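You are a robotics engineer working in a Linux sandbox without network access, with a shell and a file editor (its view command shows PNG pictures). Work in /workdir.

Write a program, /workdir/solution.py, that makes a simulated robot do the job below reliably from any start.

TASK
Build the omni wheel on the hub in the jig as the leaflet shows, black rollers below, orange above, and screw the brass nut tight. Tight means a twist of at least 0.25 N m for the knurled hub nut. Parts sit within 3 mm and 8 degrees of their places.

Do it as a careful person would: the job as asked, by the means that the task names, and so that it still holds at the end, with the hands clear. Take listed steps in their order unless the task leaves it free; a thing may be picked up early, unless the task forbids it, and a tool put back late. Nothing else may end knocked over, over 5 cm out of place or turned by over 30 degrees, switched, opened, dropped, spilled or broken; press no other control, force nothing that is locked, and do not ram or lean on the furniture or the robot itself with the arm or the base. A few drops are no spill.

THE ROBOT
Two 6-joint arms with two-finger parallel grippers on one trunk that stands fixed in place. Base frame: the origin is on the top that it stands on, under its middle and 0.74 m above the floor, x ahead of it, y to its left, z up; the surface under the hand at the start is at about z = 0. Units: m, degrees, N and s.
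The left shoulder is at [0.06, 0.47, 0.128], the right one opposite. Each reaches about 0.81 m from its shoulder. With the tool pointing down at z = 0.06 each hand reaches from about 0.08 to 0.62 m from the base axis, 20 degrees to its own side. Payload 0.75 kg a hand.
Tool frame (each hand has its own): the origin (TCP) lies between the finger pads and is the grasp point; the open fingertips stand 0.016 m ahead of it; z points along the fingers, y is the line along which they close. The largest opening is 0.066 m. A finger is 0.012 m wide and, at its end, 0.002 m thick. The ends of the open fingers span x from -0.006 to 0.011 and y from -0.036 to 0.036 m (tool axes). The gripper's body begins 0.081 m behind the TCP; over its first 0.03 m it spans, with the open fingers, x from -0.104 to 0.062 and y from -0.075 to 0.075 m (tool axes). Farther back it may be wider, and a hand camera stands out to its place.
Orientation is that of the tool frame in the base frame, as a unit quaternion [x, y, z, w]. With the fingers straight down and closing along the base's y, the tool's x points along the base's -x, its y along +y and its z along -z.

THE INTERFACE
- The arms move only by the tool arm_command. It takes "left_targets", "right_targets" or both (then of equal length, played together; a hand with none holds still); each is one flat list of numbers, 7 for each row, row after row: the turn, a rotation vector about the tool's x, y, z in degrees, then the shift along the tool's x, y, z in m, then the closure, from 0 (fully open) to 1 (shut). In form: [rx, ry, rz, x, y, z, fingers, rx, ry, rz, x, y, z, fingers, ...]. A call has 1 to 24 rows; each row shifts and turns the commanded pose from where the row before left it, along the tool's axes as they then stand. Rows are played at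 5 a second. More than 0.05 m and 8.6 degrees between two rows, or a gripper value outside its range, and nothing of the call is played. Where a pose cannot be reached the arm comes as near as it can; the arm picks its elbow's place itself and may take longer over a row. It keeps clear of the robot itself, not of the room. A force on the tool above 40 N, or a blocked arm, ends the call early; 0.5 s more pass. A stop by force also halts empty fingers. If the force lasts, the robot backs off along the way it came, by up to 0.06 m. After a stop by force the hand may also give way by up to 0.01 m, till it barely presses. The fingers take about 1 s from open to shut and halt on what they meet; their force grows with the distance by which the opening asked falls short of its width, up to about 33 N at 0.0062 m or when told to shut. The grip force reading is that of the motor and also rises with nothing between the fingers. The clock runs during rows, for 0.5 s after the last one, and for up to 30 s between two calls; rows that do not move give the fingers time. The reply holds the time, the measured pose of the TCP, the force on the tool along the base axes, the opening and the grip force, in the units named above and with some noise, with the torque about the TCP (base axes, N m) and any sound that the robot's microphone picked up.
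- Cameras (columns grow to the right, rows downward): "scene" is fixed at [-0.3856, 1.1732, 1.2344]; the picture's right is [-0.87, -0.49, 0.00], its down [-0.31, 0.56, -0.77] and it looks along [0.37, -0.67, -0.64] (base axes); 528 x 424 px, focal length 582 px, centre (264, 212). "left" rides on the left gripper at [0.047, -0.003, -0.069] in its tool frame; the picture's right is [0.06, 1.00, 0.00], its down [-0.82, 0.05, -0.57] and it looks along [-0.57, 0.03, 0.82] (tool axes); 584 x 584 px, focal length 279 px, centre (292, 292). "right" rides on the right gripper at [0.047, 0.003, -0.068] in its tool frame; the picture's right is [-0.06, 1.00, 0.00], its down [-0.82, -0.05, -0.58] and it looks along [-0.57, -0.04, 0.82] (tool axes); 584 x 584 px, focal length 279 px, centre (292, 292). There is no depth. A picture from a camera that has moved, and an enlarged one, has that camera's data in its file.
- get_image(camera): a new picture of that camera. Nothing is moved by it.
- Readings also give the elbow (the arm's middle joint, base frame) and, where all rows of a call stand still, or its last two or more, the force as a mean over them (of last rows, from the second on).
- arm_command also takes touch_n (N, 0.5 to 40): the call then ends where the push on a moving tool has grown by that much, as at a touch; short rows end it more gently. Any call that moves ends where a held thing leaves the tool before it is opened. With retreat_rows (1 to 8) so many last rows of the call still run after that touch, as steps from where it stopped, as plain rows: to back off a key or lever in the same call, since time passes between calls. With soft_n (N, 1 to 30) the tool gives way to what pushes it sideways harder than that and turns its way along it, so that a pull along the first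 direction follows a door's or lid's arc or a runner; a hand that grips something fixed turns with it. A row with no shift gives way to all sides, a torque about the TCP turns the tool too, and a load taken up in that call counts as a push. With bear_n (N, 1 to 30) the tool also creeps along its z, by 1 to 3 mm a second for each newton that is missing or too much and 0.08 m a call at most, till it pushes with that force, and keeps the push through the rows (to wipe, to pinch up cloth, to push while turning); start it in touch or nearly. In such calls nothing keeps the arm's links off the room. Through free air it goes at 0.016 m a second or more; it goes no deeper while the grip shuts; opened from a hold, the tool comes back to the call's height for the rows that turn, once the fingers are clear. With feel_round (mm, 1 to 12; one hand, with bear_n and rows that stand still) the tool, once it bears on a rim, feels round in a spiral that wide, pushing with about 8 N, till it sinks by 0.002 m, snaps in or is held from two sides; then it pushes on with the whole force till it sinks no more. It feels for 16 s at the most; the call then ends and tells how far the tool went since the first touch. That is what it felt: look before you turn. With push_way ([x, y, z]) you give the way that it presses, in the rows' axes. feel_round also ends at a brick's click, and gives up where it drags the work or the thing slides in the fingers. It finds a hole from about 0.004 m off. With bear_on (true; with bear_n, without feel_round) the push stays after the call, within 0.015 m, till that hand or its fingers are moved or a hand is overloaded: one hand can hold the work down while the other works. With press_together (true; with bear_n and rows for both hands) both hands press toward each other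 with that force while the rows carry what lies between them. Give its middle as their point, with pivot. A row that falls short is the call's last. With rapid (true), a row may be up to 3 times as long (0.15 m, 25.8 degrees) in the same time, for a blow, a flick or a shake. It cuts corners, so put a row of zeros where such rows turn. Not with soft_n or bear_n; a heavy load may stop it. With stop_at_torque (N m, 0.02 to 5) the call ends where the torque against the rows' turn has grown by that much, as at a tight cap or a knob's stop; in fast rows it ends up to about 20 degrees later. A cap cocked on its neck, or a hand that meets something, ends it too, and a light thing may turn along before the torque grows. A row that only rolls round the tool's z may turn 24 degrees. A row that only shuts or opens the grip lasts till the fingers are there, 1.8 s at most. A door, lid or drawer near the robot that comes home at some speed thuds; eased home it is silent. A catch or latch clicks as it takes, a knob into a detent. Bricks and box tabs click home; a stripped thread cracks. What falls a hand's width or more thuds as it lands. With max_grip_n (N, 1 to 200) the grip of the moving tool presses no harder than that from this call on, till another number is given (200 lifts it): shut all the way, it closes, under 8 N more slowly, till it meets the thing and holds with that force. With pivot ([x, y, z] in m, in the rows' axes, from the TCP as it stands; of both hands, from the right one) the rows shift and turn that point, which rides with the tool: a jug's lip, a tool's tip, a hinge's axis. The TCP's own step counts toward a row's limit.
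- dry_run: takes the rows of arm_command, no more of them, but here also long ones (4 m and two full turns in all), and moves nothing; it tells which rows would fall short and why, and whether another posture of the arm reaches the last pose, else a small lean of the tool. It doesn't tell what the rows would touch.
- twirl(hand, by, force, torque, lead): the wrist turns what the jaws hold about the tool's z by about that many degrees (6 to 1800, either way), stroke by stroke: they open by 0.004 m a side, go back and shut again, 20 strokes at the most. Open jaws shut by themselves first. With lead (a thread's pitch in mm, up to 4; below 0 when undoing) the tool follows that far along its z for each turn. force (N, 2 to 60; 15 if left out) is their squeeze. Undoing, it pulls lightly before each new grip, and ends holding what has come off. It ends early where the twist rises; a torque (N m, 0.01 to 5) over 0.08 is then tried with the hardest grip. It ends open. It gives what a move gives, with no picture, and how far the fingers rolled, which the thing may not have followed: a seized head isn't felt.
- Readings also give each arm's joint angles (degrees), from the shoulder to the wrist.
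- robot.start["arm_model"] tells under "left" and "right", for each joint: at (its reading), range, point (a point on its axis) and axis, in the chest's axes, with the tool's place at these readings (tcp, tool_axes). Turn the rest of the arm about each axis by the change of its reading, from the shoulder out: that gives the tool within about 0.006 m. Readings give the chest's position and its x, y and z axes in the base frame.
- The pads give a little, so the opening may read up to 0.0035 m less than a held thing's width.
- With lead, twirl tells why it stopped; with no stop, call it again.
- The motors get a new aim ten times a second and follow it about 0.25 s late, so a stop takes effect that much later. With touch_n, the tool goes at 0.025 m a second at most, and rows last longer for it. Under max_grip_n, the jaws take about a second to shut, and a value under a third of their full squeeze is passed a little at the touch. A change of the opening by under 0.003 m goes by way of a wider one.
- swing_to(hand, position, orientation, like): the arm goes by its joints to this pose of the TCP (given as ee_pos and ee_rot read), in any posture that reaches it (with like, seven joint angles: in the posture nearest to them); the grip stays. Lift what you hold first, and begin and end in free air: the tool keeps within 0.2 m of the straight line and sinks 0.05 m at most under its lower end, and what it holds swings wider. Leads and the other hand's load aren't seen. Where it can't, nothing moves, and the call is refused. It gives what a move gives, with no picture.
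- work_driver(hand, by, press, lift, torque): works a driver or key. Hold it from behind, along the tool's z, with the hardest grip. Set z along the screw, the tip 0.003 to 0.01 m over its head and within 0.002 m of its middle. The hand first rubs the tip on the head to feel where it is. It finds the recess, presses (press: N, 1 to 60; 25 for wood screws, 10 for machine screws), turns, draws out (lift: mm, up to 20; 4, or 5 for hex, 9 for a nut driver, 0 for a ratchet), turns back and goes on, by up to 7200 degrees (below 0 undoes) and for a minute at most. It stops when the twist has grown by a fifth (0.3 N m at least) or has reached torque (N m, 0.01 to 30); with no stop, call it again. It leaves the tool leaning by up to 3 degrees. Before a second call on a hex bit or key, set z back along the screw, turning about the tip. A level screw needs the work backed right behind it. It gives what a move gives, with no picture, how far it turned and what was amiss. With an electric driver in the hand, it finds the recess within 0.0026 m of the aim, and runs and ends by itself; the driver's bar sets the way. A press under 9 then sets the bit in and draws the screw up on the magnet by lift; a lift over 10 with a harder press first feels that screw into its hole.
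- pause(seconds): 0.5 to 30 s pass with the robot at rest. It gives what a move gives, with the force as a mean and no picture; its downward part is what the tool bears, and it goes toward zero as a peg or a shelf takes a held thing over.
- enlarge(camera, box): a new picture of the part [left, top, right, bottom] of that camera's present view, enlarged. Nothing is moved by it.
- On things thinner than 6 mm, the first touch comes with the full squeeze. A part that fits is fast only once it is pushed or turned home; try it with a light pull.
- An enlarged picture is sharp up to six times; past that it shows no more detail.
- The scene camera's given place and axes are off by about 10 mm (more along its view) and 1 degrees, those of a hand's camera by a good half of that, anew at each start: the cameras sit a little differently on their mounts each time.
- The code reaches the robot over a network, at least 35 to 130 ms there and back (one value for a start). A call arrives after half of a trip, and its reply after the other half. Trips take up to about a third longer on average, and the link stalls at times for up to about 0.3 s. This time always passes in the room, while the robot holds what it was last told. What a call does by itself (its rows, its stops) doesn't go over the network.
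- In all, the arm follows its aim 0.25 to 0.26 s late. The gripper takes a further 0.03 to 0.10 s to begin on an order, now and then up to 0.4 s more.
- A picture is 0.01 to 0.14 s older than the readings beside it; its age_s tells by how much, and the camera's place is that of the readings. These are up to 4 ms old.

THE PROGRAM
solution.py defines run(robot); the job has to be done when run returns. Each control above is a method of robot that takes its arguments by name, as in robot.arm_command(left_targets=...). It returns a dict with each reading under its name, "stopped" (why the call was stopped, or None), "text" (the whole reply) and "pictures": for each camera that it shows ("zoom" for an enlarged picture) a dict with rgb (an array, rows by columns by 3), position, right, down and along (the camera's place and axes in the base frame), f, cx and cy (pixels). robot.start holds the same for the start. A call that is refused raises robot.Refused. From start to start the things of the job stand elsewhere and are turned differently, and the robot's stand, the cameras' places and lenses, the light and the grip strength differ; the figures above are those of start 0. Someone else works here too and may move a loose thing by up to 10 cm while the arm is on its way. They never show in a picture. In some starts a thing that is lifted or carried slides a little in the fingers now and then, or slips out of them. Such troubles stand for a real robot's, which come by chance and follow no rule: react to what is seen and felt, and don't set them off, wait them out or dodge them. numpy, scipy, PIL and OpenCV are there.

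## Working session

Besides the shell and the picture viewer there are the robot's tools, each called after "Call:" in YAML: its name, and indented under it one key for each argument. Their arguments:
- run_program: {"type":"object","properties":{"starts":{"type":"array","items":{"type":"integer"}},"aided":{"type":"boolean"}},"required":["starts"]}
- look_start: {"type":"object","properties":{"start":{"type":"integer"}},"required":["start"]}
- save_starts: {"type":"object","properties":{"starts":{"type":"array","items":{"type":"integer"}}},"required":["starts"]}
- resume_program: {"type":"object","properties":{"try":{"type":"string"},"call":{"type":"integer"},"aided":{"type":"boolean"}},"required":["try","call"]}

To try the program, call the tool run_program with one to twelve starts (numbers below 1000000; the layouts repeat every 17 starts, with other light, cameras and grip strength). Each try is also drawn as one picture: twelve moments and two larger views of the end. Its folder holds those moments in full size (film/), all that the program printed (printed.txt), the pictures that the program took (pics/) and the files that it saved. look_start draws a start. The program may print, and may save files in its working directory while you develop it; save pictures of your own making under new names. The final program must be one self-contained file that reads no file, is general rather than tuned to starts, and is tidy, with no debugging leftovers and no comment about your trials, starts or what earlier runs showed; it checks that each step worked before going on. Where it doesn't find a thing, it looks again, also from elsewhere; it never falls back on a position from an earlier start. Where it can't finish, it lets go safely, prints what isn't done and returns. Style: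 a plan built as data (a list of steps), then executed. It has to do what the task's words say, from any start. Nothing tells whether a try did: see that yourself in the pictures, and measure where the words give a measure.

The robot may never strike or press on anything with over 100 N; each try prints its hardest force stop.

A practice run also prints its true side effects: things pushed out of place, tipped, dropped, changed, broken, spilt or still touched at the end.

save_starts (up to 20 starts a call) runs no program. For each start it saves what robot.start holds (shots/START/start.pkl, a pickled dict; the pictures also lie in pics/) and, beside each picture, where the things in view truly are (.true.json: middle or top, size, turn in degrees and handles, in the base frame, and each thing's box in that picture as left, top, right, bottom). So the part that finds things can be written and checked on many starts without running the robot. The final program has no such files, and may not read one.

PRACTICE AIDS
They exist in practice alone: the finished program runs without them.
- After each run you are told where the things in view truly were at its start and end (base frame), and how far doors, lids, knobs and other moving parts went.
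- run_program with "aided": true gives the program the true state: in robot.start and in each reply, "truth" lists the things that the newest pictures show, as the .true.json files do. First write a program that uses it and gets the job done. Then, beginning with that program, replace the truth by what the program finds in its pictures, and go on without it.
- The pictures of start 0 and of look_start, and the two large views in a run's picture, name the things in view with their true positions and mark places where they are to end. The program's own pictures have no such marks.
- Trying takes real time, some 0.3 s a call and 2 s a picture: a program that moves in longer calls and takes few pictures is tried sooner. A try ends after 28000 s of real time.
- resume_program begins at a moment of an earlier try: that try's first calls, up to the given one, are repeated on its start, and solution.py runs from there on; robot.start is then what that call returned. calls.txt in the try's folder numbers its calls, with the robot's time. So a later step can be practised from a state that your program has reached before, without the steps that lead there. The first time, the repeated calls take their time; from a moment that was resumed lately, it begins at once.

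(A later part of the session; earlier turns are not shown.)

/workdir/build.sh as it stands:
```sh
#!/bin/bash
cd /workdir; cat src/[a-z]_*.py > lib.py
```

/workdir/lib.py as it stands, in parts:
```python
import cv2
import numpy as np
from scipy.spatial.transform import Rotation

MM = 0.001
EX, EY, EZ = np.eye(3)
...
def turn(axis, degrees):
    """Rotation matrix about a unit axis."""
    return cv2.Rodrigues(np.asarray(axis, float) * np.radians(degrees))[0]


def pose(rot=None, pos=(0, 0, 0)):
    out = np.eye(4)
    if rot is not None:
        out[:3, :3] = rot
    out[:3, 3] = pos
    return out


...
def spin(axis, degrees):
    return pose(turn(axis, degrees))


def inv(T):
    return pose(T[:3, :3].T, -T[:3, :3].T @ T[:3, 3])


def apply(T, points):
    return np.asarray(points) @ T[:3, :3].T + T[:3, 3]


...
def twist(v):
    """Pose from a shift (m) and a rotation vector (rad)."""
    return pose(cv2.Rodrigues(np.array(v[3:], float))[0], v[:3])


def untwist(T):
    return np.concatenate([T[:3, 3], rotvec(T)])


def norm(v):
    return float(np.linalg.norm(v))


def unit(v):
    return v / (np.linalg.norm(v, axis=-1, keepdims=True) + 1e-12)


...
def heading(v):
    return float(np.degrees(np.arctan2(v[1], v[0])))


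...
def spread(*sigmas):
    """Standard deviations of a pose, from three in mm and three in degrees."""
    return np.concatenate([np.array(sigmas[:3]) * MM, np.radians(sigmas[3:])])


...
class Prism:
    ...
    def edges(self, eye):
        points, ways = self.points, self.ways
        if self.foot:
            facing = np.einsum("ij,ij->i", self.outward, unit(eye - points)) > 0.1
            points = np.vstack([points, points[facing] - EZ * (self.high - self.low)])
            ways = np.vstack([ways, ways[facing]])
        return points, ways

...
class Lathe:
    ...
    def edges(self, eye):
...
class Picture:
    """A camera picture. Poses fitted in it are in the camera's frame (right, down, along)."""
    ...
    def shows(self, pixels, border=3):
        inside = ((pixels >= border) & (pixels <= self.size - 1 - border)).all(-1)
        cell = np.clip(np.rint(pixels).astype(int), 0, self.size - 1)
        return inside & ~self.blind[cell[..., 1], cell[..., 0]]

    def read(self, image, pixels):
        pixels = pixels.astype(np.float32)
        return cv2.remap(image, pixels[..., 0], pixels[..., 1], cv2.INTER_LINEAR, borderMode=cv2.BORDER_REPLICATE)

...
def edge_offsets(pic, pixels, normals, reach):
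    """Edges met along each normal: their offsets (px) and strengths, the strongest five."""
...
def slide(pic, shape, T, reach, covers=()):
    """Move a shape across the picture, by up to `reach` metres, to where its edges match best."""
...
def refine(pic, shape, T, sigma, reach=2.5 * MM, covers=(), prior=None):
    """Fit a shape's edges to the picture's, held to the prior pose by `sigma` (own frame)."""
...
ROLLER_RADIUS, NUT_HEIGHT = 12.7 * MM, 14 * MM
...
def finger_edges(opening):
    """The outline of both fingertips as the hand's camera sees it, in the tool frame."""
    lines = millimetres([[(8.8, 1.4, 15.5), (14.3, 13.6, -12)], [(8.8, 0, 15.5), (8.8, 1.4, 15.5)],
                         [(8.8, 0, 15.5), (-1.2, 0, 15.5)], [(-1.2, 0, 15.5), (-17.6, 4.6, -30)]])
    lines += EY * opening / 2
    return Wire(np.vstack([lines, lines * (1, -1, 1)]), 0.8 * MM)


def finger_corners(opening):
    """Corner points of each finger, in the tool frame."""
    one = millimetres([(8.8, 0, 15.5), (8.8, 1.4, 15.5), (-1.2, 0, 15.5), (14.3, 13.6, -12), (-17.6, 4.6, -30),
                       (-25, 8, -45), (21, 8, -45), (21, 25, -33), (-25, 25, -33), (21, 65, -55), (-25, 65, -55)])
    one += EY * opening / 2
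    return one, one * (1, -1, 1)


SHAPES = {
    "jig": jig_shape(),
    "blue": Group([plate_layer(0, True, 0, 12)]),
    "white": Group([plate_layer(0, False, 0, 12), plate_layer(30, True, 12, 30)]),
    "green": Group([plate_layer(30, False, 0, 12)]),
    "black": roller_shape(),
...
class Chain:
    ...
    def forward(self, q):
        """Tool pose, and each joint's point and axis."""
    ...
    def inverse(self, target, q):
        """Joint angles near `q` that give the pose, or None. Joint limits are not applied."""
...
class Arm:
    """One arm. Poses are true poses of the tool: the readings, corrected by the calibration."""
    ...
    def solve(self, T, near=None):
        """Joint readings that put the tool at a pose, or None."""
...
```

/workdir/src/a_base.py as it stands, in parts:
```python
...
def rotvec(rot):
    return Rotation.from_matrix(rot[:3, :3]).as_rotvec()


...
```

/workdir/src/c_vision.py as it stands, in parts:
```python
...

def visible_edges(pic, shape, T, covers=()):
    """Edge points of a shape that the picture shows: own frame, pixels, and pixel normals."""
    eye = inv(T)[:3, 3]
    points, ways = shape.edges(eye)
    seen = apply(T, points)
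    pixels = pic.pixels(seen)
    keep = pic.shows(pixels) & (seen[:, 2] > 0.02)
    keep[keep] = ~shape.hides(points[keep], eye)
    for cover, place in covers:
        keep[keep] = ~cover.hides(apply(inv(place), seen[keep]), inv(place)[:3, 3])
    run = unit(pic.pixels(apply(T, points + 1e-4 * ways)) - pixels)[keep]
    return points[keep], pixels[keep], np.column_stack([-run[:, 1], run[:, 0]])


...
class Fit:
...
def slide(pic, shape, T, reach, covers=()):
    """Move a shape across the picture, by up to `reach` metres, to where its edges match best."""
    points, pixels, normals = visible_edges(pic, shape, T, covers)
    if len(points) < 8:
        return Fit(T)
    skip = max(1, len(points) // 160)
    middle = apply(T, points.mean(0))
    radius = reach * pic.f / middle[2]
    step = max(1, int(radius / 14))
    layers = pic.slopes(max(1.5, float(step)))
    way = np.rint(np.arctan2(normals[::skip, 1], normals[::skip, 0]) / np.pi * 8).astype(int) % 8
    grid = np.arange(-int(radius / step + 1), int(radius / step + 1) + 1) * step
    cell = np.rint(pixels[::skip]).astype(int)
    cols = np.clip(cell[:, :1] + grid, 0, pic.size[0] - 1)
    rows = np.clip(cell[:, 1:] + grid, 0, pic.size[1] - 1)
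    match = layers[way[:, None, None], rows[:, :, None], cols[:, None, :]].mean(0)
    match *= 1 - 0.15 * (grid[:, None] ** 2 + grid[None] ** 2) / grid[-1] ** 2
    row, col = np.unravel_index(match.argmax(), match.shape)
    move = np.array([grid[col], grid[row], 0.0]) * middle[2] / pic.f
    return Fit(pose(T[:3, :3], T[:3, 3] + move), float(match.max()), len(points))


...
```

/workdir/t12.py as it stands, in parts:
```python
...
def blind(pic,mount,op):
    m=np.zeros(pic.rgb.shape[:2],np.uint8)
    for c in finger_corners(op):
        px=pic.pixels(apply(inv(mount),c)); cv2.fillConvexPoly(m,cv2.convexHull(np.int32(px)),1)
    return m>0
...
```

View /workdir/tmp/m1.png

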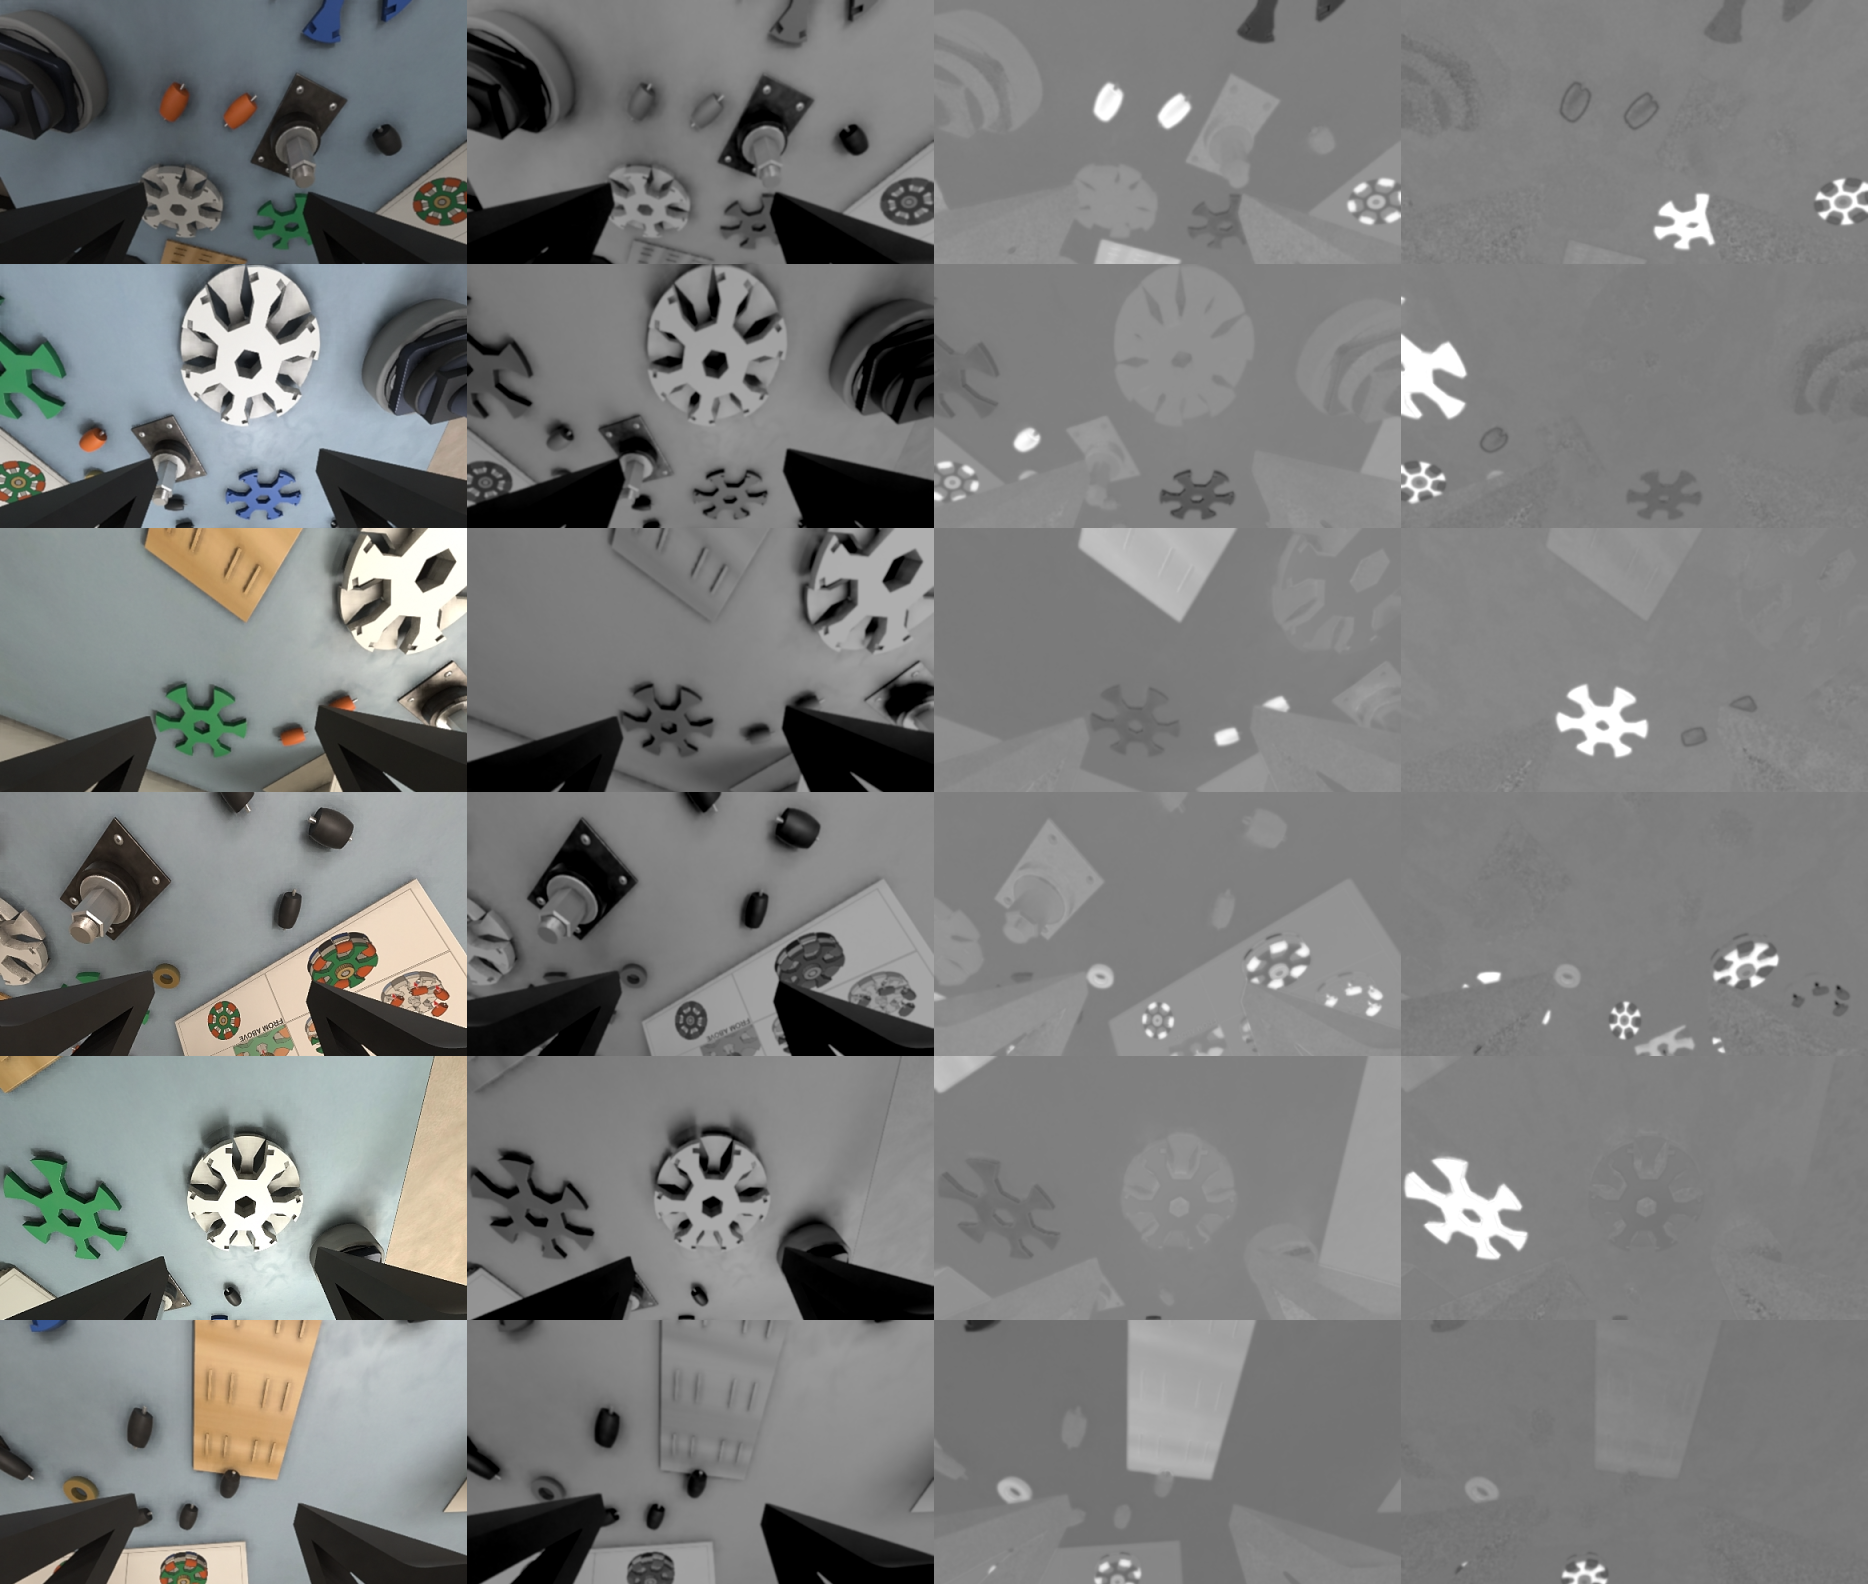

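```bash
cd /workdir && cat > src/g_sight.py <<'E'


# ---------------------------------------------------------------- finding things

CELL = 3 * MM
TABLE_X, TABLE_Y = np.arange(-0.12, 0.75, CELL), np.arange(-0.75, 0.75, CELL)
TABLE = np.stack(np.meshgrid(TABLE_X, TABLE_Y, indexing="ij"), -1)
ROLLERS, PLATES = ("black", "orange"), ("blue", "white", "green")


@dataclass
class Looks:
    """How to find one kind of thing: where its colour shows, how big it is, and which turns to try."""
    height: float
    radius: float
    fill: float
    rest: float
    period: float
    turns: int
    score: float


LOOKS = {
    "jig": Looks(10 * MM, 40 * MM, 0.45, 0.0, 180, 18, 0.55),
    "blue": Looks(10 * MM, 70 * MM, 0.3, 0.0, 60, 8, 0.55),
    "white": Looks(20 * MM, 70 * MM, 0.35, 0.0, 60, 8, 0.5),
    "green": Looks(10 * MM, 70 * MM, 0.3, 0.0, 60, 8, 0.55),
    "black": Looks(15 * MM, 12 * MM, 0.4, ROLLER_RADIUS, 180, 10, 0.55),
    "orange": Looks(15 * MM, 12 * MM, 0.4, ROLLER_RADIUS, 180, 10, 0.55),
    "nut": Looks(10 * MM, 20 * MM, 0.15, 0.0, 360, 1, 0.55),
}


class View(Picture):
    """A picture from a hand's camera, with the fingers masked out."""

    def __init__(self, data, arm):
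        super().__init__(data)
        self.arm = arm
        self.q = arm.chain.inverse(self.stated @ inv(arm.stated_mount), arm.q)
        self.opening = arm.opening
        self._colours = None

    def mask_fingers(self):
        mask = np.zeros(self.blind.shape, np.uint8)
        for corners in finger_corners(self.opening):
            hull = cv2.convexHull(np.int32(self.pixels(apply(inv(self.arm.mount), corners))))
            cv2.fillConvexPoly(mask, hull, 1)
            cv2.polylines(mask, [hull], True, 1, int(2 * (2 + 0.006 * self.f)))
        self.blind = mask > 0
        return self

    @property
    def camera(self):
        return self.arm.chain.forward(self.q + self.arm.offsets)[0] @ self.arm.mount

    def local(self, T):
        return inv(self.camera) @ T

    def from_above(self, image, height):
        """An image laid on the table's grid at a height, and which cells the picture shows from near by."""
        seen = apply(inv(self.camera), np.dstack([TABLE, np.full(TABLE.shape[:2], height)]))
        pixels = np.clip(self.pixels(seen), -9, 9999)
        shown = self.shows(pixels) & (seen[..., 2] > 0.03) & (np.linalg.norm(seen, axis=2) < 0.52)
        return self.read(image.astype(np.float32), pixels), shown

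    def colours(self):
        """Masks of each kind's colour, judged against the colour of the table."""
        if self._colours is None:
            log = np.log(cv2.GaussianBlur(self.rgb.astype(np.float32), (0, 0), 1.0) + 8)
            laid, shown = self.from_above(log, 0.0)
            samples = laid[shown & (TABLE[..., 0] > 0.08) & (TABLE[..., 0] < 0.5) & (np.abs(TABLE[..., 1]) < 0.6)]
            samples = samples if len(samples) > 200 else log[~self.blind]
            bright = samples[samples.mean(1) > np.percentile(samples.mean(1), 80) - 0.6]
            r, g, b = np.moveaxis(log - np.median(bright, 0), 2, 0)
            light, warm, green = (r + g + b) / 3, r - b, g - (r + b) / 2
            plain = (warm < 0.6) & (np.abs(green) < 0.12)
            self._colours = {
                "table": (np.abs(warm) < 0.09) & (np.abs(green) < 0.05) & (light > -0.8),
                "wood": (warm > 0.55) & (r - g < 0.55) & (light > -0.6),
                "jig": plain & ((warm > 0.1) | (light < -0.7)),
                "blue": (warm < -0.25) & (green < 0.15),
                "white": plain & ((warm > 0.08) | (light > 0.3)) & (light > -0.7),
                "green": (green > 0.25) & (warm < 0.3),
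                "black": plain & (warm > -0.05) & (light < -0.45),
                "orange": (warm > 0.7) & (r - g > 0.55),
                "nut": (warm > 0.4) & (r - g < 0.55) & (green > 0.06),
            }
        return self._colours


def disc_sum(image, radius):
    size = 2 * int(round(radius / CELL)) + 1
    return cv2.filter2D(image.astype(np.float32), -1, cv2.getStructuringElement(cv2.MORPH_ELLIPSE, (size, size)))


def colour_spots(view, kind):
    """Places on the table where a patch of the kind's colour and size shows, the likeliest first."""
    looks = LOOKS[kind]
    colour, shown = view.from_above(view.colours()[kind], looks.height)
    near, far = looks.radius + 14 * MM, looks.radius + 26 * MM
    inner, area = disc_sum(colour * shown, looks.radius), disc_sum(shown, looks.radius)
    outer = disc_sum(colour * shown, far) - disc_sum(colour * shown, near)
    match = inner / max(area.max(), 1) - outer / np.maximum(disc_sum(shown, far) - disc_sum(shown, near), 1)
    spots = []
    while match.max() > looks.fill and len(spots) < 12:
        spots.append(TABLE[np.unravel_index(match.argmax(), match.shape)])
        match[np.linalg.norm(TABLE - spots[-1], axis=2) < 1.6 * looks.radius] = 0
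    return spots


def fit_at(view, kind, spot, rough=False):
    """Fit a thing of a kind that lies near a spot on the table. `rough`: the arm isn't calibrated yet."""
    looks, shape = LOOKS[kind], SHAPES[kind]
    guesses = []
    for scale in (0.9, 0.95, 1.0, 1.05, 1.1) if rough else (1.0,):
        for yaw in np.arange(looks.turns) * looks.period / looks.turns:
            T = view.local(pose(turn(EZ, yaw), (*spot, looks.rest)))
            guesses.append(slide(view, shape, pose(T[:3, :3], scale * T[:3, 3]), max(10 * MM, 0.5 * looks.radius)))
    guesses.sort(key=lambda guess: -guess.score)
    if rough:
        sigma = spread(20, 20, 20, 4, 4, 10)
    else:
        sigma = spread(8, 8, 5, 0.1, 12, 15) if kind in ROLLERS else spread(8, 8, 3, 1.5, 1.5, 8)
    fits = [refine(view, shape, guess.T, sigma, 3 * MM) for guess in guesses[:3 if looks.turns > 1 else 1]]
    return refine(view, shape, max(fits, key=lambda fit: fit.score).T, sigma, 1.5 * MM)


def in_view(view, kind, T):
    """The share of a thing's edges that lies in the picture and clear of the fingers."""
    seen = apply(T, SHAPES[kind].edges(inv(T)[:3, 3])[0])
    return float((view.shows(view.pixels(seen)) & (seen[:, 2] > 0.02)).mean())


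def detect(view, kind, rough=False):
    """Good fits of a kind in a view, the best first."""
    fits = [fit_at(view, kind, spot, rough) for spot in colour_spots(view, kind)[:12 if kind in ROLLERS else 3]]
    kept = []
    for fit in sorted(fits, key=lambda fit: -fit.score):
        apart = all(norm(np.cross(unit(fit.T[:3, 3]), other.T[:3, 3])) > 12 * MM for other in kept)
        if apart and fit.score > LOOKS[kind].score and in_view(view, kind, fit.T) > 0.6:
            kept.append(fit)
    return kept


# ---------------------------------------------------------------- calibration

def fit_fingers(view, opening):
    """The tool's pose in the camera's frame, from the fingertips."""
    shape, prior, sigma = finger_edges(opening), inv(view.arm.stated_mount), spread(10, 10, 10, 0.7, 0.7, 0.7)
    guesses = [slide(view, shape, pose(prior[:3, :3], scale * prior[:3, 3]), 20 * MM)
               for scale in np.arange(0.72, 1.3, 0.035)]
    guesses.sort(key=lambda guess: -guess.score)
    fits = [refine(view, shape, guess.T, sigma, 2 * MM, prior=prior) for guess in guesses[:4]]
    return refine(view, shape, max(fits, key=lambda fit: fit.score).T, sigma, 1 * MM, prior=prior)


def upright(T, z=0.0):
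    """A pose set level, at a height."""
    return pose(turn(EZ, heading(T[:3, 0])), (T[0, 3], T[1, 3], z))


def calibrate(arms, sightings, jig):
    """Joint offsets and camera mounts of the arms, and the jig's pose, from (view, kind, fit) sightings.

    The fingers are fixed to the tool, the jig stands still, and plates lie flat on the table.
    """
    floor = np.diag(spread(0.2, 0.2, 0.3, 0.08, 0.08, 0.08) ** 2)
    parts = [[2, 3, 4] if kind in PLATES else list(range(6)) for _, kind, _ in sightings]
    weights = [np.linalg.cholesky(np.linalg.inv((np.linalg.inv(fit.info + np.eye(6)) + floor)[np.ix_(part, part)])).T
               for (_, _, fit), part in zip(sightings, parts)]
    scales = np.concatenate([np.radians(np.full(6, 1.2)), spread(8, 8, 8, 0.6, 0.6, 0.6)])

    def settle(values):
        for arm, own in zip(arms, values[3:].reshape(-1, 12) * scales):
            arm.offsets, arm.mount = own[:6], arm.stated_mount @ twist(own[6:])
        return jig @ pose(turn(EZ, values[2]), (values[0] * 0.01, values[1] * 0.01, 0))

    def misses(values):
        hub, out = settle(values), [values[3:]]
        for (view, kind, fit), part, weight in zip(sightings, parts, weights):
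            seen = (view.arm.mount if kind == "fingers" else view.camera) @ fit.T
            expected = np.eye(4) if kind == "fingers" else hub if kind == "jig" else upright(seen)
            out.append(weight @ untwist(inv(seen) @ expected)[part])
        return np.concatenate(out)

    values = np.zeros(3 + 12 * len(arms))
    for loss, scale in (("soft_l1", 3.0), ("cauchy", 2.5)):
        values = least_squares(misses, values, loss=loss, f_scale=scale, max_nfev=15).x
    global MISS; MISS = misses(values)
    return settle(values)
E
sed -i 's/^import cv2$/from dataclasses import dataclass\n\nimport cv2/; s/^from scipy.spatial.transform import Rotation$/from scipy.optimize import least_squares\nfrom scipy.spatial.transform import Rotation/' src/a_base.py
./build.sh; cat > offline.py <<'E'
from tools import *
from lib import *
import lib,time,glob,os
class R: pass
def truth(k):
    out=[]
    for f in glob.glob('shots/%d/pics/*.true.json'%k):
        for t in json.load(open(f))['things']:
            if not any(o['name']==t['name'] and o['centre']==t['centre'] for o in out): out.append(t)
    return out
def load(k):
    st,out=pickle.load(open('data/s%d.pkl'%k,'rb')); r=R(); r.start=st
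    A={s:Arm(r,s) for s in ('left','right')}; views=[]
    for s,tag,op,d in out:
        a=A[s]; a.opening=0.025 if op<0.04 else 0.0658
        cam=Picture(d).stated; T=cam@inv(a.stated_mount); a.q=a.solve(T)
        v=View(d,a); v.tag=tag; views.append(v)
    return A,views
def calib(k,say=print):
    A,views=load(k); S=[]; t=time.time()
    for s,a in A.items():
        F=[(v,'fingers',fit_fingers(v,v.opening)) for v in views if v.arm is a and v.tag=='zoom']
        a.mount=inv(max(F,key=lambda f:f[2].score)[2].T); S+=[f for f in F if f[2].score>0.85]
        say(k,s,'fingers',[round(f[2].score,2) for f in F])
    W=[v.mask_fingers() for v in views if v.tag!='zoom']
    for i,v in enumerate(W):
        for kind in ('jig',)+PLATES:
            for f in detect(v,kind,True)[:1]:
                T=v.camera@f.T; S.append((v,kind,f)); say('  ',i,v.arm.side,kind,'%.2f'%f.score,f.count,T[:3,3]*1000,'yaw %.1f tilt %.1f'%(heading(T[:3,0]),np.degrees(np.arccos(T[2,2]))))
    t1=time.time()-t
    J=[s for s in S if s[1]=='jig']; best=max(J,key=lambda s:s[2].score); H=upright(best[0].camera@best[2].T)
    for v,_,f in J:
        if (v.camera@f.T)[:3,0]@H[:3,0]<0:
            f.T=f.T@spin(EZ,180); D=np.diag([-1,-1,1,-1,-1,1]); f.info=D@f.info@D
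    H=calibrate(list(A.values()),S,H)
    say('time',t1,time.time()-t-t1)
    return A,W,S,H
if __name__=='__main__':
    import sys
    for k in map(int,sys.argv[1:]):
        A,W,S,H=calib(k)
        print('hub',H[:3,3]*1000,heading(H[:3,0]))
        for a in A.values(): print(np.degrees(a.offsets),(a.mount-a.stated_mount)[:3,3]*1000)
        for v,kind,f in S:
            if kind!='fingers':
                T=v.camera@f.T; print(v.arm.side,kind,'%.2f'%f.score,T[:3,3]*1000,'yaw %.2f tilt %.2f'%(heading(T[:3,0]),np.degrees(np.arccos(T[2,2]))))
E
python offline.py 0
```

```text
0 left fingers [0.96, 0.92]
0 right fingers [0.96, 0.94]
   1 left blue 0.83 390 [224.3   35.39  -2.95] yaw -0.1 tilt 0.6
   2 left blue 0.84 430 [221.    33.1   -3.12] yaw -0.2 tilt 0.5
   2 left white 0.80 609 [ 156.41 -149.13    1.39] yaw 15.1 tilt 0.5
   5 left jig 0.72 474 [337.4   34.18  -0.15] yaw 91.9 tilt 0.7
   6 left jig 0.72 465 [327.27  42.65  -0.56] yaw 92.0 tilt 0.5
   6 left blue 0.85 438 [215.71  31.58  -2.51] yaw -0.3 tilt 0.6
   6 left white 0.84 455 [ 151.7  -152.16    0.98] yaw 15.2 tilt 0.4
   7 left jig 0.68 474 [330.19  37.27  -2.52] yaw 91.9 tilt 0.8
   7 left blue 0.86 363 [215.84  27.79  -2.34] yaw -0.2 tilt 0.6
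   7 left white 0.85 621 [ 152.56 -156.4     1.  ] yaw 15.1 tilt 0.6
   7 left green 0.89 323 [ 511.85 -205.17    0.61] yaw 18.4 tilt 0.6
   8 left green 0.88 378 [ 512.56 -204.09    0.44] yaw 18.2 tilt 0.8
   9 left jig 0.70 441 [329.75  38.59   0.14] yaw 91.8 tilt 1.2
   9 left blue 0.89 376 [216.87  28.2    0.43] yaw -0.4 tilt 0.9
   9 left white 0.84 467 [ 152.68 -154.41    5.61] yaw 14.9 tilt 0.9
   11 right blue 0.77 438 [228.75  33.09  -2.91] yaw -0.6 tilt 4.1
   11 right white 0.88 657 [ 163.85 -152.37   -1.75] yaw 15.1 tilt 3.9
   12 right jig 0.67 455 [335.88  31.86   4.53] yaw 93.1 tilt 3.5
   12 right blue 0.80 438 [228.25  28.67  -7.23] yaw -0.3 tilt 4.3
   12 right white 0.88 707 [ 164.32 -156.8    -4.35] yaw 15.3 tilt 4.0
   14 right green 0.90 378 [ 496.35 -224.31  -14.93] yaw 18.5 tilt 3.7
   15 right jig 0.73 472 [330.94  22.29 -21.53] yaw 91.9 tilt 4.0
   15 right green 0.90 378 [ 512.92 -219.67   -0.18] yaw 18.5 tilt 4.2
   16 right jig 0.70 462 [343.56  36.83  -2.13] yaw 92.1 tilt 4.0
   16 right blue 0.84 438 [229.67  26.44  -8.31] yaw 0.0 tilt 4.1
   17 right jig 0.71 465 [341.26  33.35  -6.48] yaw 92.3 tilt 4.3
   17 right blue 0.92 265 [226.97  23.11 -11.65] yaw 0.2 tilt 4.0
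   17 right green 0.90 270 [ 522.96 -207.22   15.55] yaw 18.8 tilt 4.1
   18 right blue 0.86 285 [224.68  22.91 -13.27] yaw 0.5 tilt 4.3
   19 right jig 0.81 443 [334.57  35.    -7.58] yaw 92.6 tilt 4.4
   19 right blue 0.87 308 [221.1   24.17 -14.02] yaw 0.6 tilt 4.5
time 90.94161128997803 12.14629864692688
hub [330.73  43.24   0.  ] 90.08651404403167
[-0.36  0.03 -0.33 -0.1   0.88 -2.05] [ 5.78  3.14 -6.57]
[-0.85 -0.25 -0.53  3.33 -0.08  1.44] [5.18 9.16 6.43]
left blue 0.83 [216.39  35.51  -1.72] yaw -1.90 tilt 0.45
left blue 0.84 [217.58  35.73  -1.44] yaw -2.02 tilt 0.36
left white 0.80 [ 147.19 -144.37    1.18] yaw 13.31 tilt 0.21
left jig 0.72 [330.88  42.52   0.13] yaw 90.15 tilt 0.14
left jig 0.72 [329.21  44.31   2.49] yaw 90.18 tilt 0.23
left blue 0.85 [217.38  36.77  -0.3 ] yaw -2.10 tilt 0.25
left white 0.84 [ 147.6  -144.88    0.89] yaw 13.37 tilt 0.33
left jig 0.68 [330.84  43.21  -0.26] yaw 90.06 tilt 0.15
left blue 0.86 [216.24  37.39  -0.11] yaw -2.05 tilt 0.18
left white 0.85 [ 147.1  -144.7     0.84] yaw 13.29 tilt 0.20
left green 0.89 [ 504.64 -204.96   -0.54] yaw 16.52 tilt 0.22
left green 0.88 [ 506.28 -204.1     0.09] yaw 16.52 tilt 0.29
left jig 0.70 [330.44  44.26   0.84] yaw 90.21 tilt 0.07
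left blue 0.89 [217.33  37.05  -0.46] yaw -2.05 tilt 0.31
left white 0.84 [ 147.99 -143.75    0.78] yaw 13.28 tilt 0.34
right blue 0.77 [215.68  36.02  -0.22] yaw -2.30 tilt 0.65
right white 0.88 [ 145.53 -147.51    0.89] yaw 13.36 tilt 0.38
right jig 0.67 [323.98  35.67   5.48] yaw 91.18 tilt 0.63
right blue 0.80 [215.82  36.48  -0.2 ] yaw -2.30 tilt 0.60
right white 0.88 [ 145.62 -146.73    0.68] yaw 13.29 tilt 0.35
right green 0.90 [ 505.91 -203.97    4.18] yaw 16.47 tilt 0.41
right jig 0.73 [331.26  44.46   0.98] yaw 89.89 tilt 0.77
right green 0.90 [ 504.77 -204.56    2.5 ] yaw 16.42 tilt 0.56
right jig 0.70 [329.99  43.    -0.67] yaw 90.10 tilt 0.31
right blue 0.84 [215.63  36.82  -0.69] yaw -2.09 tilt 0.25
right jig 0.71 [331.09  43.59  -0.19] yaw 90.21 tilt 0.47
right blue 0.92 [216.37  37.85   0.06] yaw -2.06 tilt 0.53
right green 0.90 [ 504.02 -204.33    2.19] yaw 16.58 tilt 0.29
right blue 0.86 [217.35  36.89  -0.52] yaw -2.22 tilt 0.41
right jig 0.81 [330.91  42.39   0.17] yaw 89.82 tilt 0.29
right blue 0.87 [216.86  37.41  -0.39] yaw -2.31 tilt 0.39
```

```bash
cd /workdir && python - <<'E'
import re
s=open('src/c_vision.py').read()
s=s.replace('''def visible_edges(pic, shape, T, covers=()):''','''def visible_edges(pic, shape, T, covers=(), most=900):''')
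s=s.replace('''    points, ways = shape.edges(eye)
    seen = apply(T, points)''','''    points, ways = shape.edges(eye)
    points, ways = points[::len(points) // most + 1], ways[::len(points) // most + 1]
    seen = apply(T, points)''')
s=s.replace('''    points, pixels, normals = visible_edges(pic, shape, T, covers)
    if len(points) < 8:
        return Fit(T)
    skip = max(1, len(points) // 160)
''','''    points, pixels, normals = visible_edges(pic, shape, T, covers, 200)
    if len(points) < 8:
        return Fit(T)
''').replace('normals[::skip, 1], normals[::skip, 0]','normals[:, 1], normals[:, 0]').replace('pixels[::skip]','pixels')
s=s.replace('''        points, pixels, normals = visible_edges(pic, shape, T, covers)
        if len(points) < 8:''','''        points, pixels, normals = visible_edges(pic, shape, T, covers, 300 if shrink else 900)
        if len(points) < 8:''')
open('src/c_vision.py','w').write(s)
E
./build.sh; cat > t13.py <<'E'
from offline import *
import cProfile,pstats
pr=cProfile.Profile(); pr.enable()
A,W,S,H=calib(0,lambda *a:None)
pr.disable(); pstats.Stats(pr).sort_stats('tottime').print_stats(14)
pickle.dump((A,W,S,H),open('tmp/c0.pkl','wb'))
E
python t13.py | cut -c1-150 | head -40
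```

```text
         13547564 function calls (13547490 primitive calls) in 90.009 seconds

   Ordered by: internal time
   List reduced from 388 to 14 due to restriction <14>

   ncalls  tottime  percall  cumtime  percall filename:lineno(function)
     7038   13.594    0.002   44.186    0.006 /workdir/lib.py:329(slide)
    18126    7.014    0.000    9.959    0.001 /workdir/lib.py:195(hides)
   313577    5.631    0.000    5.631    0.000 {method 'reduce' of 'numpy.ufunc' objects}
      480    5.221    0.011    5.221    0.011 {filter2D}
    24142    3.824    0.000    6.423    0.000 /workdir/lib.py:156(hides)
    29882    3.246    0.000    5.639    0.000 /workdir/lib.py:463(forward)
   230996    2.968    0.000    3.025    0.000 /workdir/lib.py:39(apply)
    33686    2.799    0.000    9.648    0.000 /workdir/lib.py:43(rotvec)
   212793    2.497    0.000    2.497    0.000 {Rodrigues}
      630    2.403    0.004    2.403    0.004 {GaussianBlur}
     7038    2.339    0.000    7.091    0.001 /workdir/lib.py:280(slopes)
    18156    1.537    0.000    5.199    0.000 /workdir/lib.py:182(edges)
   147352    1.505    0.000    2.947    0.000 /workdir/lib.py:35(inv)
```

```bash
cd /workdir && python - <<'E'
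s=open('src/a_base.py').read()
s=s.replace("    return Rotation.from_matrix(rot[:3, :3]).as_rotvec()","    return cv2.Rodrigues(np.ascontiguousarray(rot[:3, :3]))[0][:, 0]")
open('src/a_base.py','w').write(s)
s=open('src/g_sight.py').read()
s=s.replace("(0.9, 0.95, 1.0, 1.05, 1.1) if rough","(0.92, 1.0, 1.08) if rough")
s=s.replace("[:12 if kind in ROLLERS else 3]","[:12 if kind in ROLLERS else 3 if kind == 'nut' else 2]")
s=s.replace("""    floor = np.diag(spread(0.2, 0.2, 0.3, 0.08, 0.08, 0.08) ** 2)
""","""    floors = [spread(0.2, 0.2, 0.5, 0.4, 0.4, 0.4) if kind == "fingers" else spread(0.3, 0.3, 0.5, 0.1, 0.1, 0.1) for _, kind, _ in sightings]
""").replace("+ floor)[np.ix_(part, part)])).T\n               for (_, _, fit), part in zip(sightings, parts)]","+ np.diag(floor**2))[np.ix_(part, part)])).T\n               for (_, _, fit), part, floor in zip(sightings, parts, floors)]")
s=s.replace("max_nfev=15","max_nfev=40")
open('src/g_sight.py','w').write(s)
s=open('offline.py').read()
a=s.index("    for i,v in enumerate(W):"); b=s.index("    J=[s for s in S")
s=s[:a]+'''    for i,v in enumerate(W):
        for kind in PLATES:
            for f in detect(v,kind,True)[:1]: S.append((v,kind,f))
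    say('plates',time.time()-t)
    calibrate(list(A.values()),S,np.eye(4))
    say('calib',time.time()-t)
    for i,v in enumerate(W):
        for f in detect(v,'jig')[:1]: S.append((v,'jig',f))
    t1=time.time()-t
'''+s[b:]
open('offline.py','w').write(s)
E
./build.sh; python offline.py 0 5
```

```text
0 left fingers [0.96, 0.92]
0 right fingers [0.96, 0.94]
plates 21.344703435897827
calib 26.1530179977417
time 39.88790702819824 5.434492588043213
hub [330.97  43.33   0.  ] 90.2241891415372
[-0.43  0.02 -0.29  0.    0.79 -1.96] [ 5.73  3.18 -6.3 ]
[-1.18 -0.23 -0.32  3.68 -0.45  0.85] [5.42 9.57 5.36]
left blue 0.83 [216.21  35.22  -2.21] yaw -1.86 tilt 0.39
left blue 0.84 [217.55  35.51  -1.74] yaw -1.96 tilt 0.31
left white 0.80 [ 147.36 -144.76    0.96] yaw 13.37 tilt 0.18
left blue 0.86 [217.44  36.45  -0.7 ] yaw -2.04 tilt 0.23
left white 0.84 [ 147.85 -145.29    0.67] yaw 13.43 tilt 0.27
left blue 0.86 [216.47  36.85  -0.43] yaw -1.99 tilt 0.12
left white 0.85 [ 147.52 -145.3     0.9 ] yaw 13.35 tilt 0.10
left green 0.89 [ 505.11 -205.16   -0.42] yaw 16.58 tilt 0.16
left green 0.88 [ 506.65 -204.06   -0.3 ] yaw 16.59 tilt 0.19
left blue 0.89 [217.69  36.68  -0.68] yaw -1.95 tilt 0.26
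left white 0.85 [ 148.67 -144.18    0.79] yaw 13.38 tilt 0.29
right blue 0.77 [213.72  36.83  -0.76] yaw -2.14 tilt 0.55
right white 0.88 [ 144.14 -146.91    0.53] yaw 13.54 tilt 0.26
right blue 0.80 [215.35  36.5   -0.44] yaw -2.20 tilt 0.55
right white 0.88 [ 145.51 -146.71    0.44] yaw 13.40 tilt 0.28
right green 0.90 [ 505.66 -204.88    3.97] yaw 16.53 tilt 0.38
right green 0.90 [ 505.22 -205.29    2.15] yaw 16.48 tilt 0.52
right blue 0.84 [216.34  36.41  -1.01] yaw -2.02 tilt 0.22
right blue 0.92 [216.64  37.46   0.43] yaw -1.92 tilt 0.40
right green 0.90 [ 504.93 -204.      0.56] yaw 16.73 tilt 0.33
right blue 0.86 [220.27  36.34  -0.83] yaw -2.37 tilt 0.72
right blue 0.86 [218.91  35.64  -1.09] yaw -2.53 tilt 0.51
left jig 0.72 [331.28  42.47   0.2 ] yaw 90.21 tilt 0.16
left jig 0.72 [329.22  44.14   2.12] yaw 90.25 tilt 0.16
left jig 0.68 [331.1   43.74   0.54] yaw 90.13 tilt 0.23
left jig 0.70 [330.74  44.22   0.73] yaw 90.29 tilt 0.01
right jig 0.67 [323.44  35.84   5.15] yaw 91.25 tilt 0.61
right jig 0.74 [331.49  43.15   1.1 ] yaw 90.18 tilt 0.78
right jig 0.70 [330.05  42.01  -0.13] yaw 90.05 tilt 0.31
right jig 0.71 [331.34  43.49  -0.47] yaw 90.35 tilt 0.16
5 left fingers [0.96, 0.92]
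5 right fingers [0.97, 0.95]
plates 20.8873188495636
calib 23.25841188430786
time 36.66657018661499 3.268367290496826
hub [327.16  38.65   0.  ] 89.73456784462637
[-0.36 -0.22 -0.18  1.7   0.72  0.03] [ 5.04 -2.35 -8.98]
[-0.65 -0.26  0.51  1.67  0.39 -4.81] [-1.71  0.23  2.93]
left blue 0.89 [211.63 185.44   0.53] yaw 9.12 tilt 0.39
left white 0.82 [173.76 -56.87   0.71] yaw 0.15 tilt 0.15
left blue 0.86 [211.63 186.35  -0.71] yaw 9.07 tilt 0.06
left white 0.84 [174.74 -59.27   0.7 ] yaw 0.20 tilt 0.19
left white 0.88 [174.63 -59.03  -0.47] yaw 0.26 tilt 0.15
left blue 0.91 [211.21 187.53   0.14] yaw 9.07 tilt 0.21
left white 0.87 [175.02 -58.69   0.69] yaw 0.09 tilt 0.26
left green 0.90 [ 451.66 -147.18   -0.39] yaw 41.76 tilt 0.18
left green 0.91 [ 453.51 -147.5    -0.79] yaw 41.88 tilt 0.49
left white 0.90 [174.95 -58.48  -0.25] yaw 0.10 tilt 0.33
left green 0.86 [ 454.07 -149.99   -1.71] yaw 42.10 tilt 0.56
right white 0.81 [175.69 -57.38   0.44] yaw 0.58 tilt 0.60
right green 0.90 [ 451.83 -146.49   -2.25] yaw 41.94 tilt 0.20
right blue 0.82 [211.39 187.68  -0.21] yaw 9.25 tilt 0.26
right white 0.87 [175.73 -59.06   0.01] yaw 60.46 tilt 0.36
right blue 0.83 [211.91 189.82   0.44] yaw 9.43 tilt 0.48
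right blue 0.82 [212.6  188.99  -1.19] yaw 9.16 tilt 0.14
left jig 0.70 [327.34  37.43   0.2 ] yaw 89.73 tilt 0.30
left jig 0.68 [323.02  41.06   4.51] yaw 89.97 tilt 1.66
left jig 0.69 [327.7   37.96  -0.22] yaw 89.64 tilt 0.09
left jig 0.68 [327.16  38.91   0.25] yaw 89.95 tilt 0.12
left jig 0.68 [326.    41.34   2.43] yaw 89.72 tilt 0.24
right jig 0.66 [326.53  39.12   0.63] yaw 94.16 tilt 0.76
right jig 0.68 [326.61  36.19   2.25] yaw 87.62 tilt 0.39
right jig 0.72 [327.75  39.19  -1.51] yaw 89.88 tilt 0.26
right jig 0.58 [326.15  30.47   1.56] yaw 89.48 tilt 2.04
```

```bash
cd /workdir && cat > t14.py <<'E'
from offline import *
# straightness of long edges: follow the table edge
def trace(pic,a,b):
    a,b=np.array(a,float),np.array(b,float); n=unit(np.array([-(b-a)[1],(b-a)[0]])); t=np.linspace(0,1,14)
    px=a+t[:,None]*(b-a); off,s=edge_offsets(pic,px,np.tile(n,(len(t),1)),6)
    o=off[:,0]; return o-np.polyval(np.polyfit(t,o,1),t)
ims=[]
for k in (0,5,9):
    A,V=load(k); W=[v for v in V if v.tag=='wide']
    for i in (7,1,11):
        p=W[i]; g=cv2.Canny(p.rgb,20,50); L=cv2.HoughLinesP(g,1,np.pi/720,90,minLineLength=200,maxLineGap=8)
        im=p.rgb.copy()
        for l in (L[:,0] if L.ndim==3 else L)[:5]:
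            a,b=l[:2],l[2:]; d=abs(np.cross(np.append(unit(b-a*1.),0),np.append(292.-a,0))[2])
            if max(a[1],b[1])<330 and d>80: print(k,i,l,'dist %.0f'%d,trace(p,a,b))
E
python t14.py
```

```text
0 1 [112   2 154 250] dist 129 [ 1.13  1.25 -0.84 -0.73 -0.61 -0.45 -0.36 -0.23 -0.13 -0.11  0.1   0.12  0.4   0.47]
0 11 [  0   8 142 278] dist 126 [-5.26  1.41  1.47  1.3   0.97  0.85  0.71  0.52  0.21 -0.05 -0.22 -0.44 -0.61 -0.85]
0 11 [ 10   0 148 275] dist 121 [ 3.52 -1.16 -1.04 -0.81 -0.6  -0.52 -0.43 -0.26 -0.07  0.07  0.19  0.33  0.46  0.29]
5 7 [132   1 186 241] dist 92 [-0.08 -0.02 -0.08  0.13  0.03  0.07  0.17 -0.03 -0.02 -0.08 -0.18 -0.07 -0.02  0.16]
5 1 [150   0 172 244] dist 115 [-5.58  2.69  0.42  0.43  0.53  0.62  0.77  0.72  0.67  0.67  0.92  1.09  0.93 -4.88]
5 11 [ 64   0 146 254] dist 127 [-4.58  1.34  1.25  1.03  0.92  0.71  0.53  0.38  0.18  0.06 -0.18 -0.32 -0.56 -0.76]
9 7 [ 93   0 185 264] dist 92 [-5.09  1.58  1.29  1.1   1.05  0.7   0.69  0.54  0.22 -0.07 -0.25 -0.33 -0.46 -0.96]
9 1 [ 82   2 131 259] dist 152 [ 1.12  1.2  -0.76 -0.72 -0.6  -0.48 -0.37 -0.23 -0.17 -0.04  0.08  0.1   0.34  0.53]
9 1 [ 79   0 124 233] dist 154 [ 5.16 -0.72 -0.08 -2.05 -1.68 -1.37 -1.05 -0.72 -0.35 -0.1   0.26  0.59  0.89  1.22]
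9 11 [ 15   0 147 279] dist 126 [ 3.73 -1.14 -0.99 -0.85 -0.73 -0.6  -0.46 -0.33 -0.13  0.03  0.17  0.32  0.42  0.53]
```

```bash
cd /workdir && cat > t15.py <<'E'
from offline import *
import sys
for k in (0,5,9):
    if not os.path.exists('tmp/cal%d.pkl'%k):
        A,W,S,H=calib(k,lambda *a:None)
        for v in W: v._slopes={}
        for v,_,_ in S: v._slopes={}
        pickle.dump((A,W,S,H),open('tmp/cal%d.pkl'%k,'wb'))
    A,W,S,H=pickle.load(open('tmp/cal%d.pkl'%k,'rb'))
    for side in A:
        a=A[side]; O=[]; L={}
        for v,kind,f in S:
            if v.arm is not a or kind=='fingers' or f.score<0.69: continue
            T=v.camera@f.T
            L.setdefault(kind,upright(T))
            pts,px,n=visible_edges(v,SHAPES[kind],f.T); off,s=edge_offsets(v,px,n,3)
            like=s*np.exp(-0.5*(off/1.0)**2); j=like.argmax(1); o=off[np.arange(len(j)),j]; ok=like.max(1)>0.4
            per=LOOKS[kind].period; d=round((heading(T[:3,0])-heading(L[kind][:3,0]))/per)*per
            O.append((v,kind,apply(spin(EZ,d),pts[ok]),(px+o[:,None]*n)[ok],n[ok]))
        kinds=list(L); o0,m0=a.offsets.copy(),a.mount.copy()
        def res(x,use):
            out=[x[:6]*0.3,x[6:12]*0.1]; e=x[12:24]*use; out.append(x[12:24]*0.05)
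            for v,kind,pts,px,n in O:
                T,P,ax=a.chain.forward(v.q)
                tq=np.cross(T[:3,3]-P,-EZ); tq=np.einsum('ij,ij->i',tq,ax)
                q=v.q+o0+np.radians(x[:6]); q[1:5]+=np.radians(e[4:8])*tq[1:5]*3; q+=np.radians([e[8],e[9],e[10],0,e[11],0])*v.q
                cam=a.chain.forward(q)[0]@m0@twist(x[6:12]*spread(1,1,1,.2,.2,.2))
                l=x[24+3*kinds.index(kind):][:3]
                p=apply(inv(cam)@L[kind]@pose(turn(EZ,l[2]),(l[0]*MM,l[1]*MM,0)),pts); u=p[:,:2]/p[:,2:]
                u=u*(1+e[0]*0.01+e[1]*0.01*(u*u).sum(1,keepdims=True))*v.f+v.centre+e[2:4]
                out.append(np.einsum('ij,ij->i',u-px,n))
            return np.concatenate(out)
        for name,idx in (('base',[]),('f',[0]),('f,k,c',[0,1,2,3]),('sag',[4,5,6,7]),('gain',[8,9,10,11]),('all',range(12))):
            use=np.zeros(12); use[list(idx)]=1
            r=least_squares(res,np.zeros(24+3*len(kinds)),args=(use,),max_nfev=8)
            print(k,side,name,'rms %.3f'%np.sqrt(np.mean(r.fun[24:]**2)),r.x[12:24][list(idx)])
E
python t15.py
```

```text
0 left base rms 0.411 []
0 left f rms 0.411 [0.05]
0 left f,k,c rms 0.409 [0.25 0.04 0.28 1.19]
0 left sag rms 0.410 [ 0.06  0.18 -6.96 -0.59]
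0 left gain rms 0.409 [-0.21 -0.13  0.    0.08]
0 left all rms 0.403 [  0.24   0.19   0.12   0.99  -1.16   2.2  -10.82  -3.08  -0.41   0.71  -0.07  -0.56]
0 right base rms 0.530 []
0 right f rms 0.524 [-0.49]
0 right f,k,c rms 0.517 [-0.2   0.27 -0.46  1.16]
0 right sag rms 0.522 [  0.15  -0.83 -22.34   1.39]
0 right gain rms 0.520 [-0.07 -0.18 -0.23 -0.22]
0 right all rms 0.509 [-0.15  0.29 -0.77  0.63 -0.2  -0.63 -7.95 -1.64 -0.16 -0.03 -0.25 -1.16]
5 left base rms 0.428 []
5 left f rms 0.421 [-0.43]
5 left f,k,c rms 0.416 [-0.4  -0.24  0.6   0.51]
5 left sag rms 0.426 [ 0.07 -0.07  0.2   0.38]
5 left gain rms 0.413 [-0.07  0.25  0.17 -0.24]
5 left all rms 0.376 [-0.86 -0.06  0.49 -1.47 -5.1   4.13 16.04 -3.89 -0.14  4.49  0.07 -1.91]
5 right base rms 0.467 []
5 right f rms 0.464 [-0.47]
5 right f,k,c rms 0.463 [-0.84 -0.09  0.56 -1.09]
5 right sag rms 0.461 [-0.18  2.65  6.91 -3.18]
5 right gain rms 0.449 [0.46 0.41 0.42 0.26]
5 right all rms 0.442 [-0.62  0.85  0.77 -4.   -1.17 -0.86 15.8  -1.66  1.21  1.45  0.41 -0.82]
9 left base rms 0.500 []
9 left f rms 0.500 [0.01]
9 left f,k,c rms 0.491 [0.66 0.04 0.15 2.5 ]
9 left sag rms 0.493 [ 0.01 -1.05 31.92  1.38]
9 left gain rms 0.488 [0.12 0.51 0.33 0.37]
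9 left all rms 0.463 [ 1.65  0.09 -0.09  5.08  5.35 -5.5  -0.02  5.74  0.09 -3.84  0.45  1.42]
9 right base rms 0.481 []
9 right f rms 0.480 [-0.12]
9 right f,k,c rms 0.471 [-0.08 -0.45 -0.03  1.59]
9 right sag rms 0.480 [-0.01  0.05  7.25  0.04]
9 right gain rms 0.475 [-0.27 -0.18 -0.04 -0.08]
9 right all rms 0.446 [ -0.03  -0.41  -0.19   2.09  -3.21   4.95  12.74 -12.34   0.04   2.82  -0.27  -3.47]
```

```bash
cd /workdir && cat > t16.py <<'E'
from offline import *
import sys
for k in map(int,sys.argv[1:]):
    A,W,S,H=calib(k,lambda *a:None)
    for v,_,_ in S: v._slopes={}; v._colours=None
    for v in W: v._slopes={}; v._colours=None
    pickle.dump((A,W,S,H),open('tmp/cal%d.pkl'%k,'wb'))
    print(k,'hub',H[:3,3]*1000,'%.1f'%heading(H[:3,0]),len(S),flush=True)
E
export OMP_NUM_THREADS=1 OPENBLAS_NUM_THREADS=1; (python t16.py 0 1 2 3 4 5 6 7 8 > tmp/a.txt &  python t16.py 9 10 11 12 13 14 15 16 > tmp/b.txt; wait); cat tmp/a.txt tmp/b.txt
```

```text
0 hub [330.97  43.33   0.  ] 90.2 34
1 hub [274.26  36.77   0.  ] 89.4 31
2 hub [329.84 -59.12   0.  ] 90.2 30
3 hub [329.41  90.77   0.  ] 90.6 27
4 hub [331.79  -7.49   0.  ] 90.2 36
5 hub [327.16  38.65   0.  ] 89.7 30
6 hub [329.56 -10.16   0.  ] 89.4 34
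7 hub [279.81  -7.62   0.  ] 90.1 29
8 hub [324.24 -11.25   0.  ] 90.0 32
9 hub [324.59  -8.76   0.  ] 90.1 35
10 hub [321.77  92.43   0.  ] 90.2 28
11 hub [326.58  82.81   0.  ] 89.4 28
12 hub [326.21  -8.3    0.  ] 90.5 32
13 hub [328.92  88.7    0.  ] 89.2 34
14 hub [328.02  89.51   0.  ] 90.2 30
15 hub [331.45 -11.13   0.  ] 89.2 40
16 hub [329.31 -10.38   0.  ] 89.5 37
```

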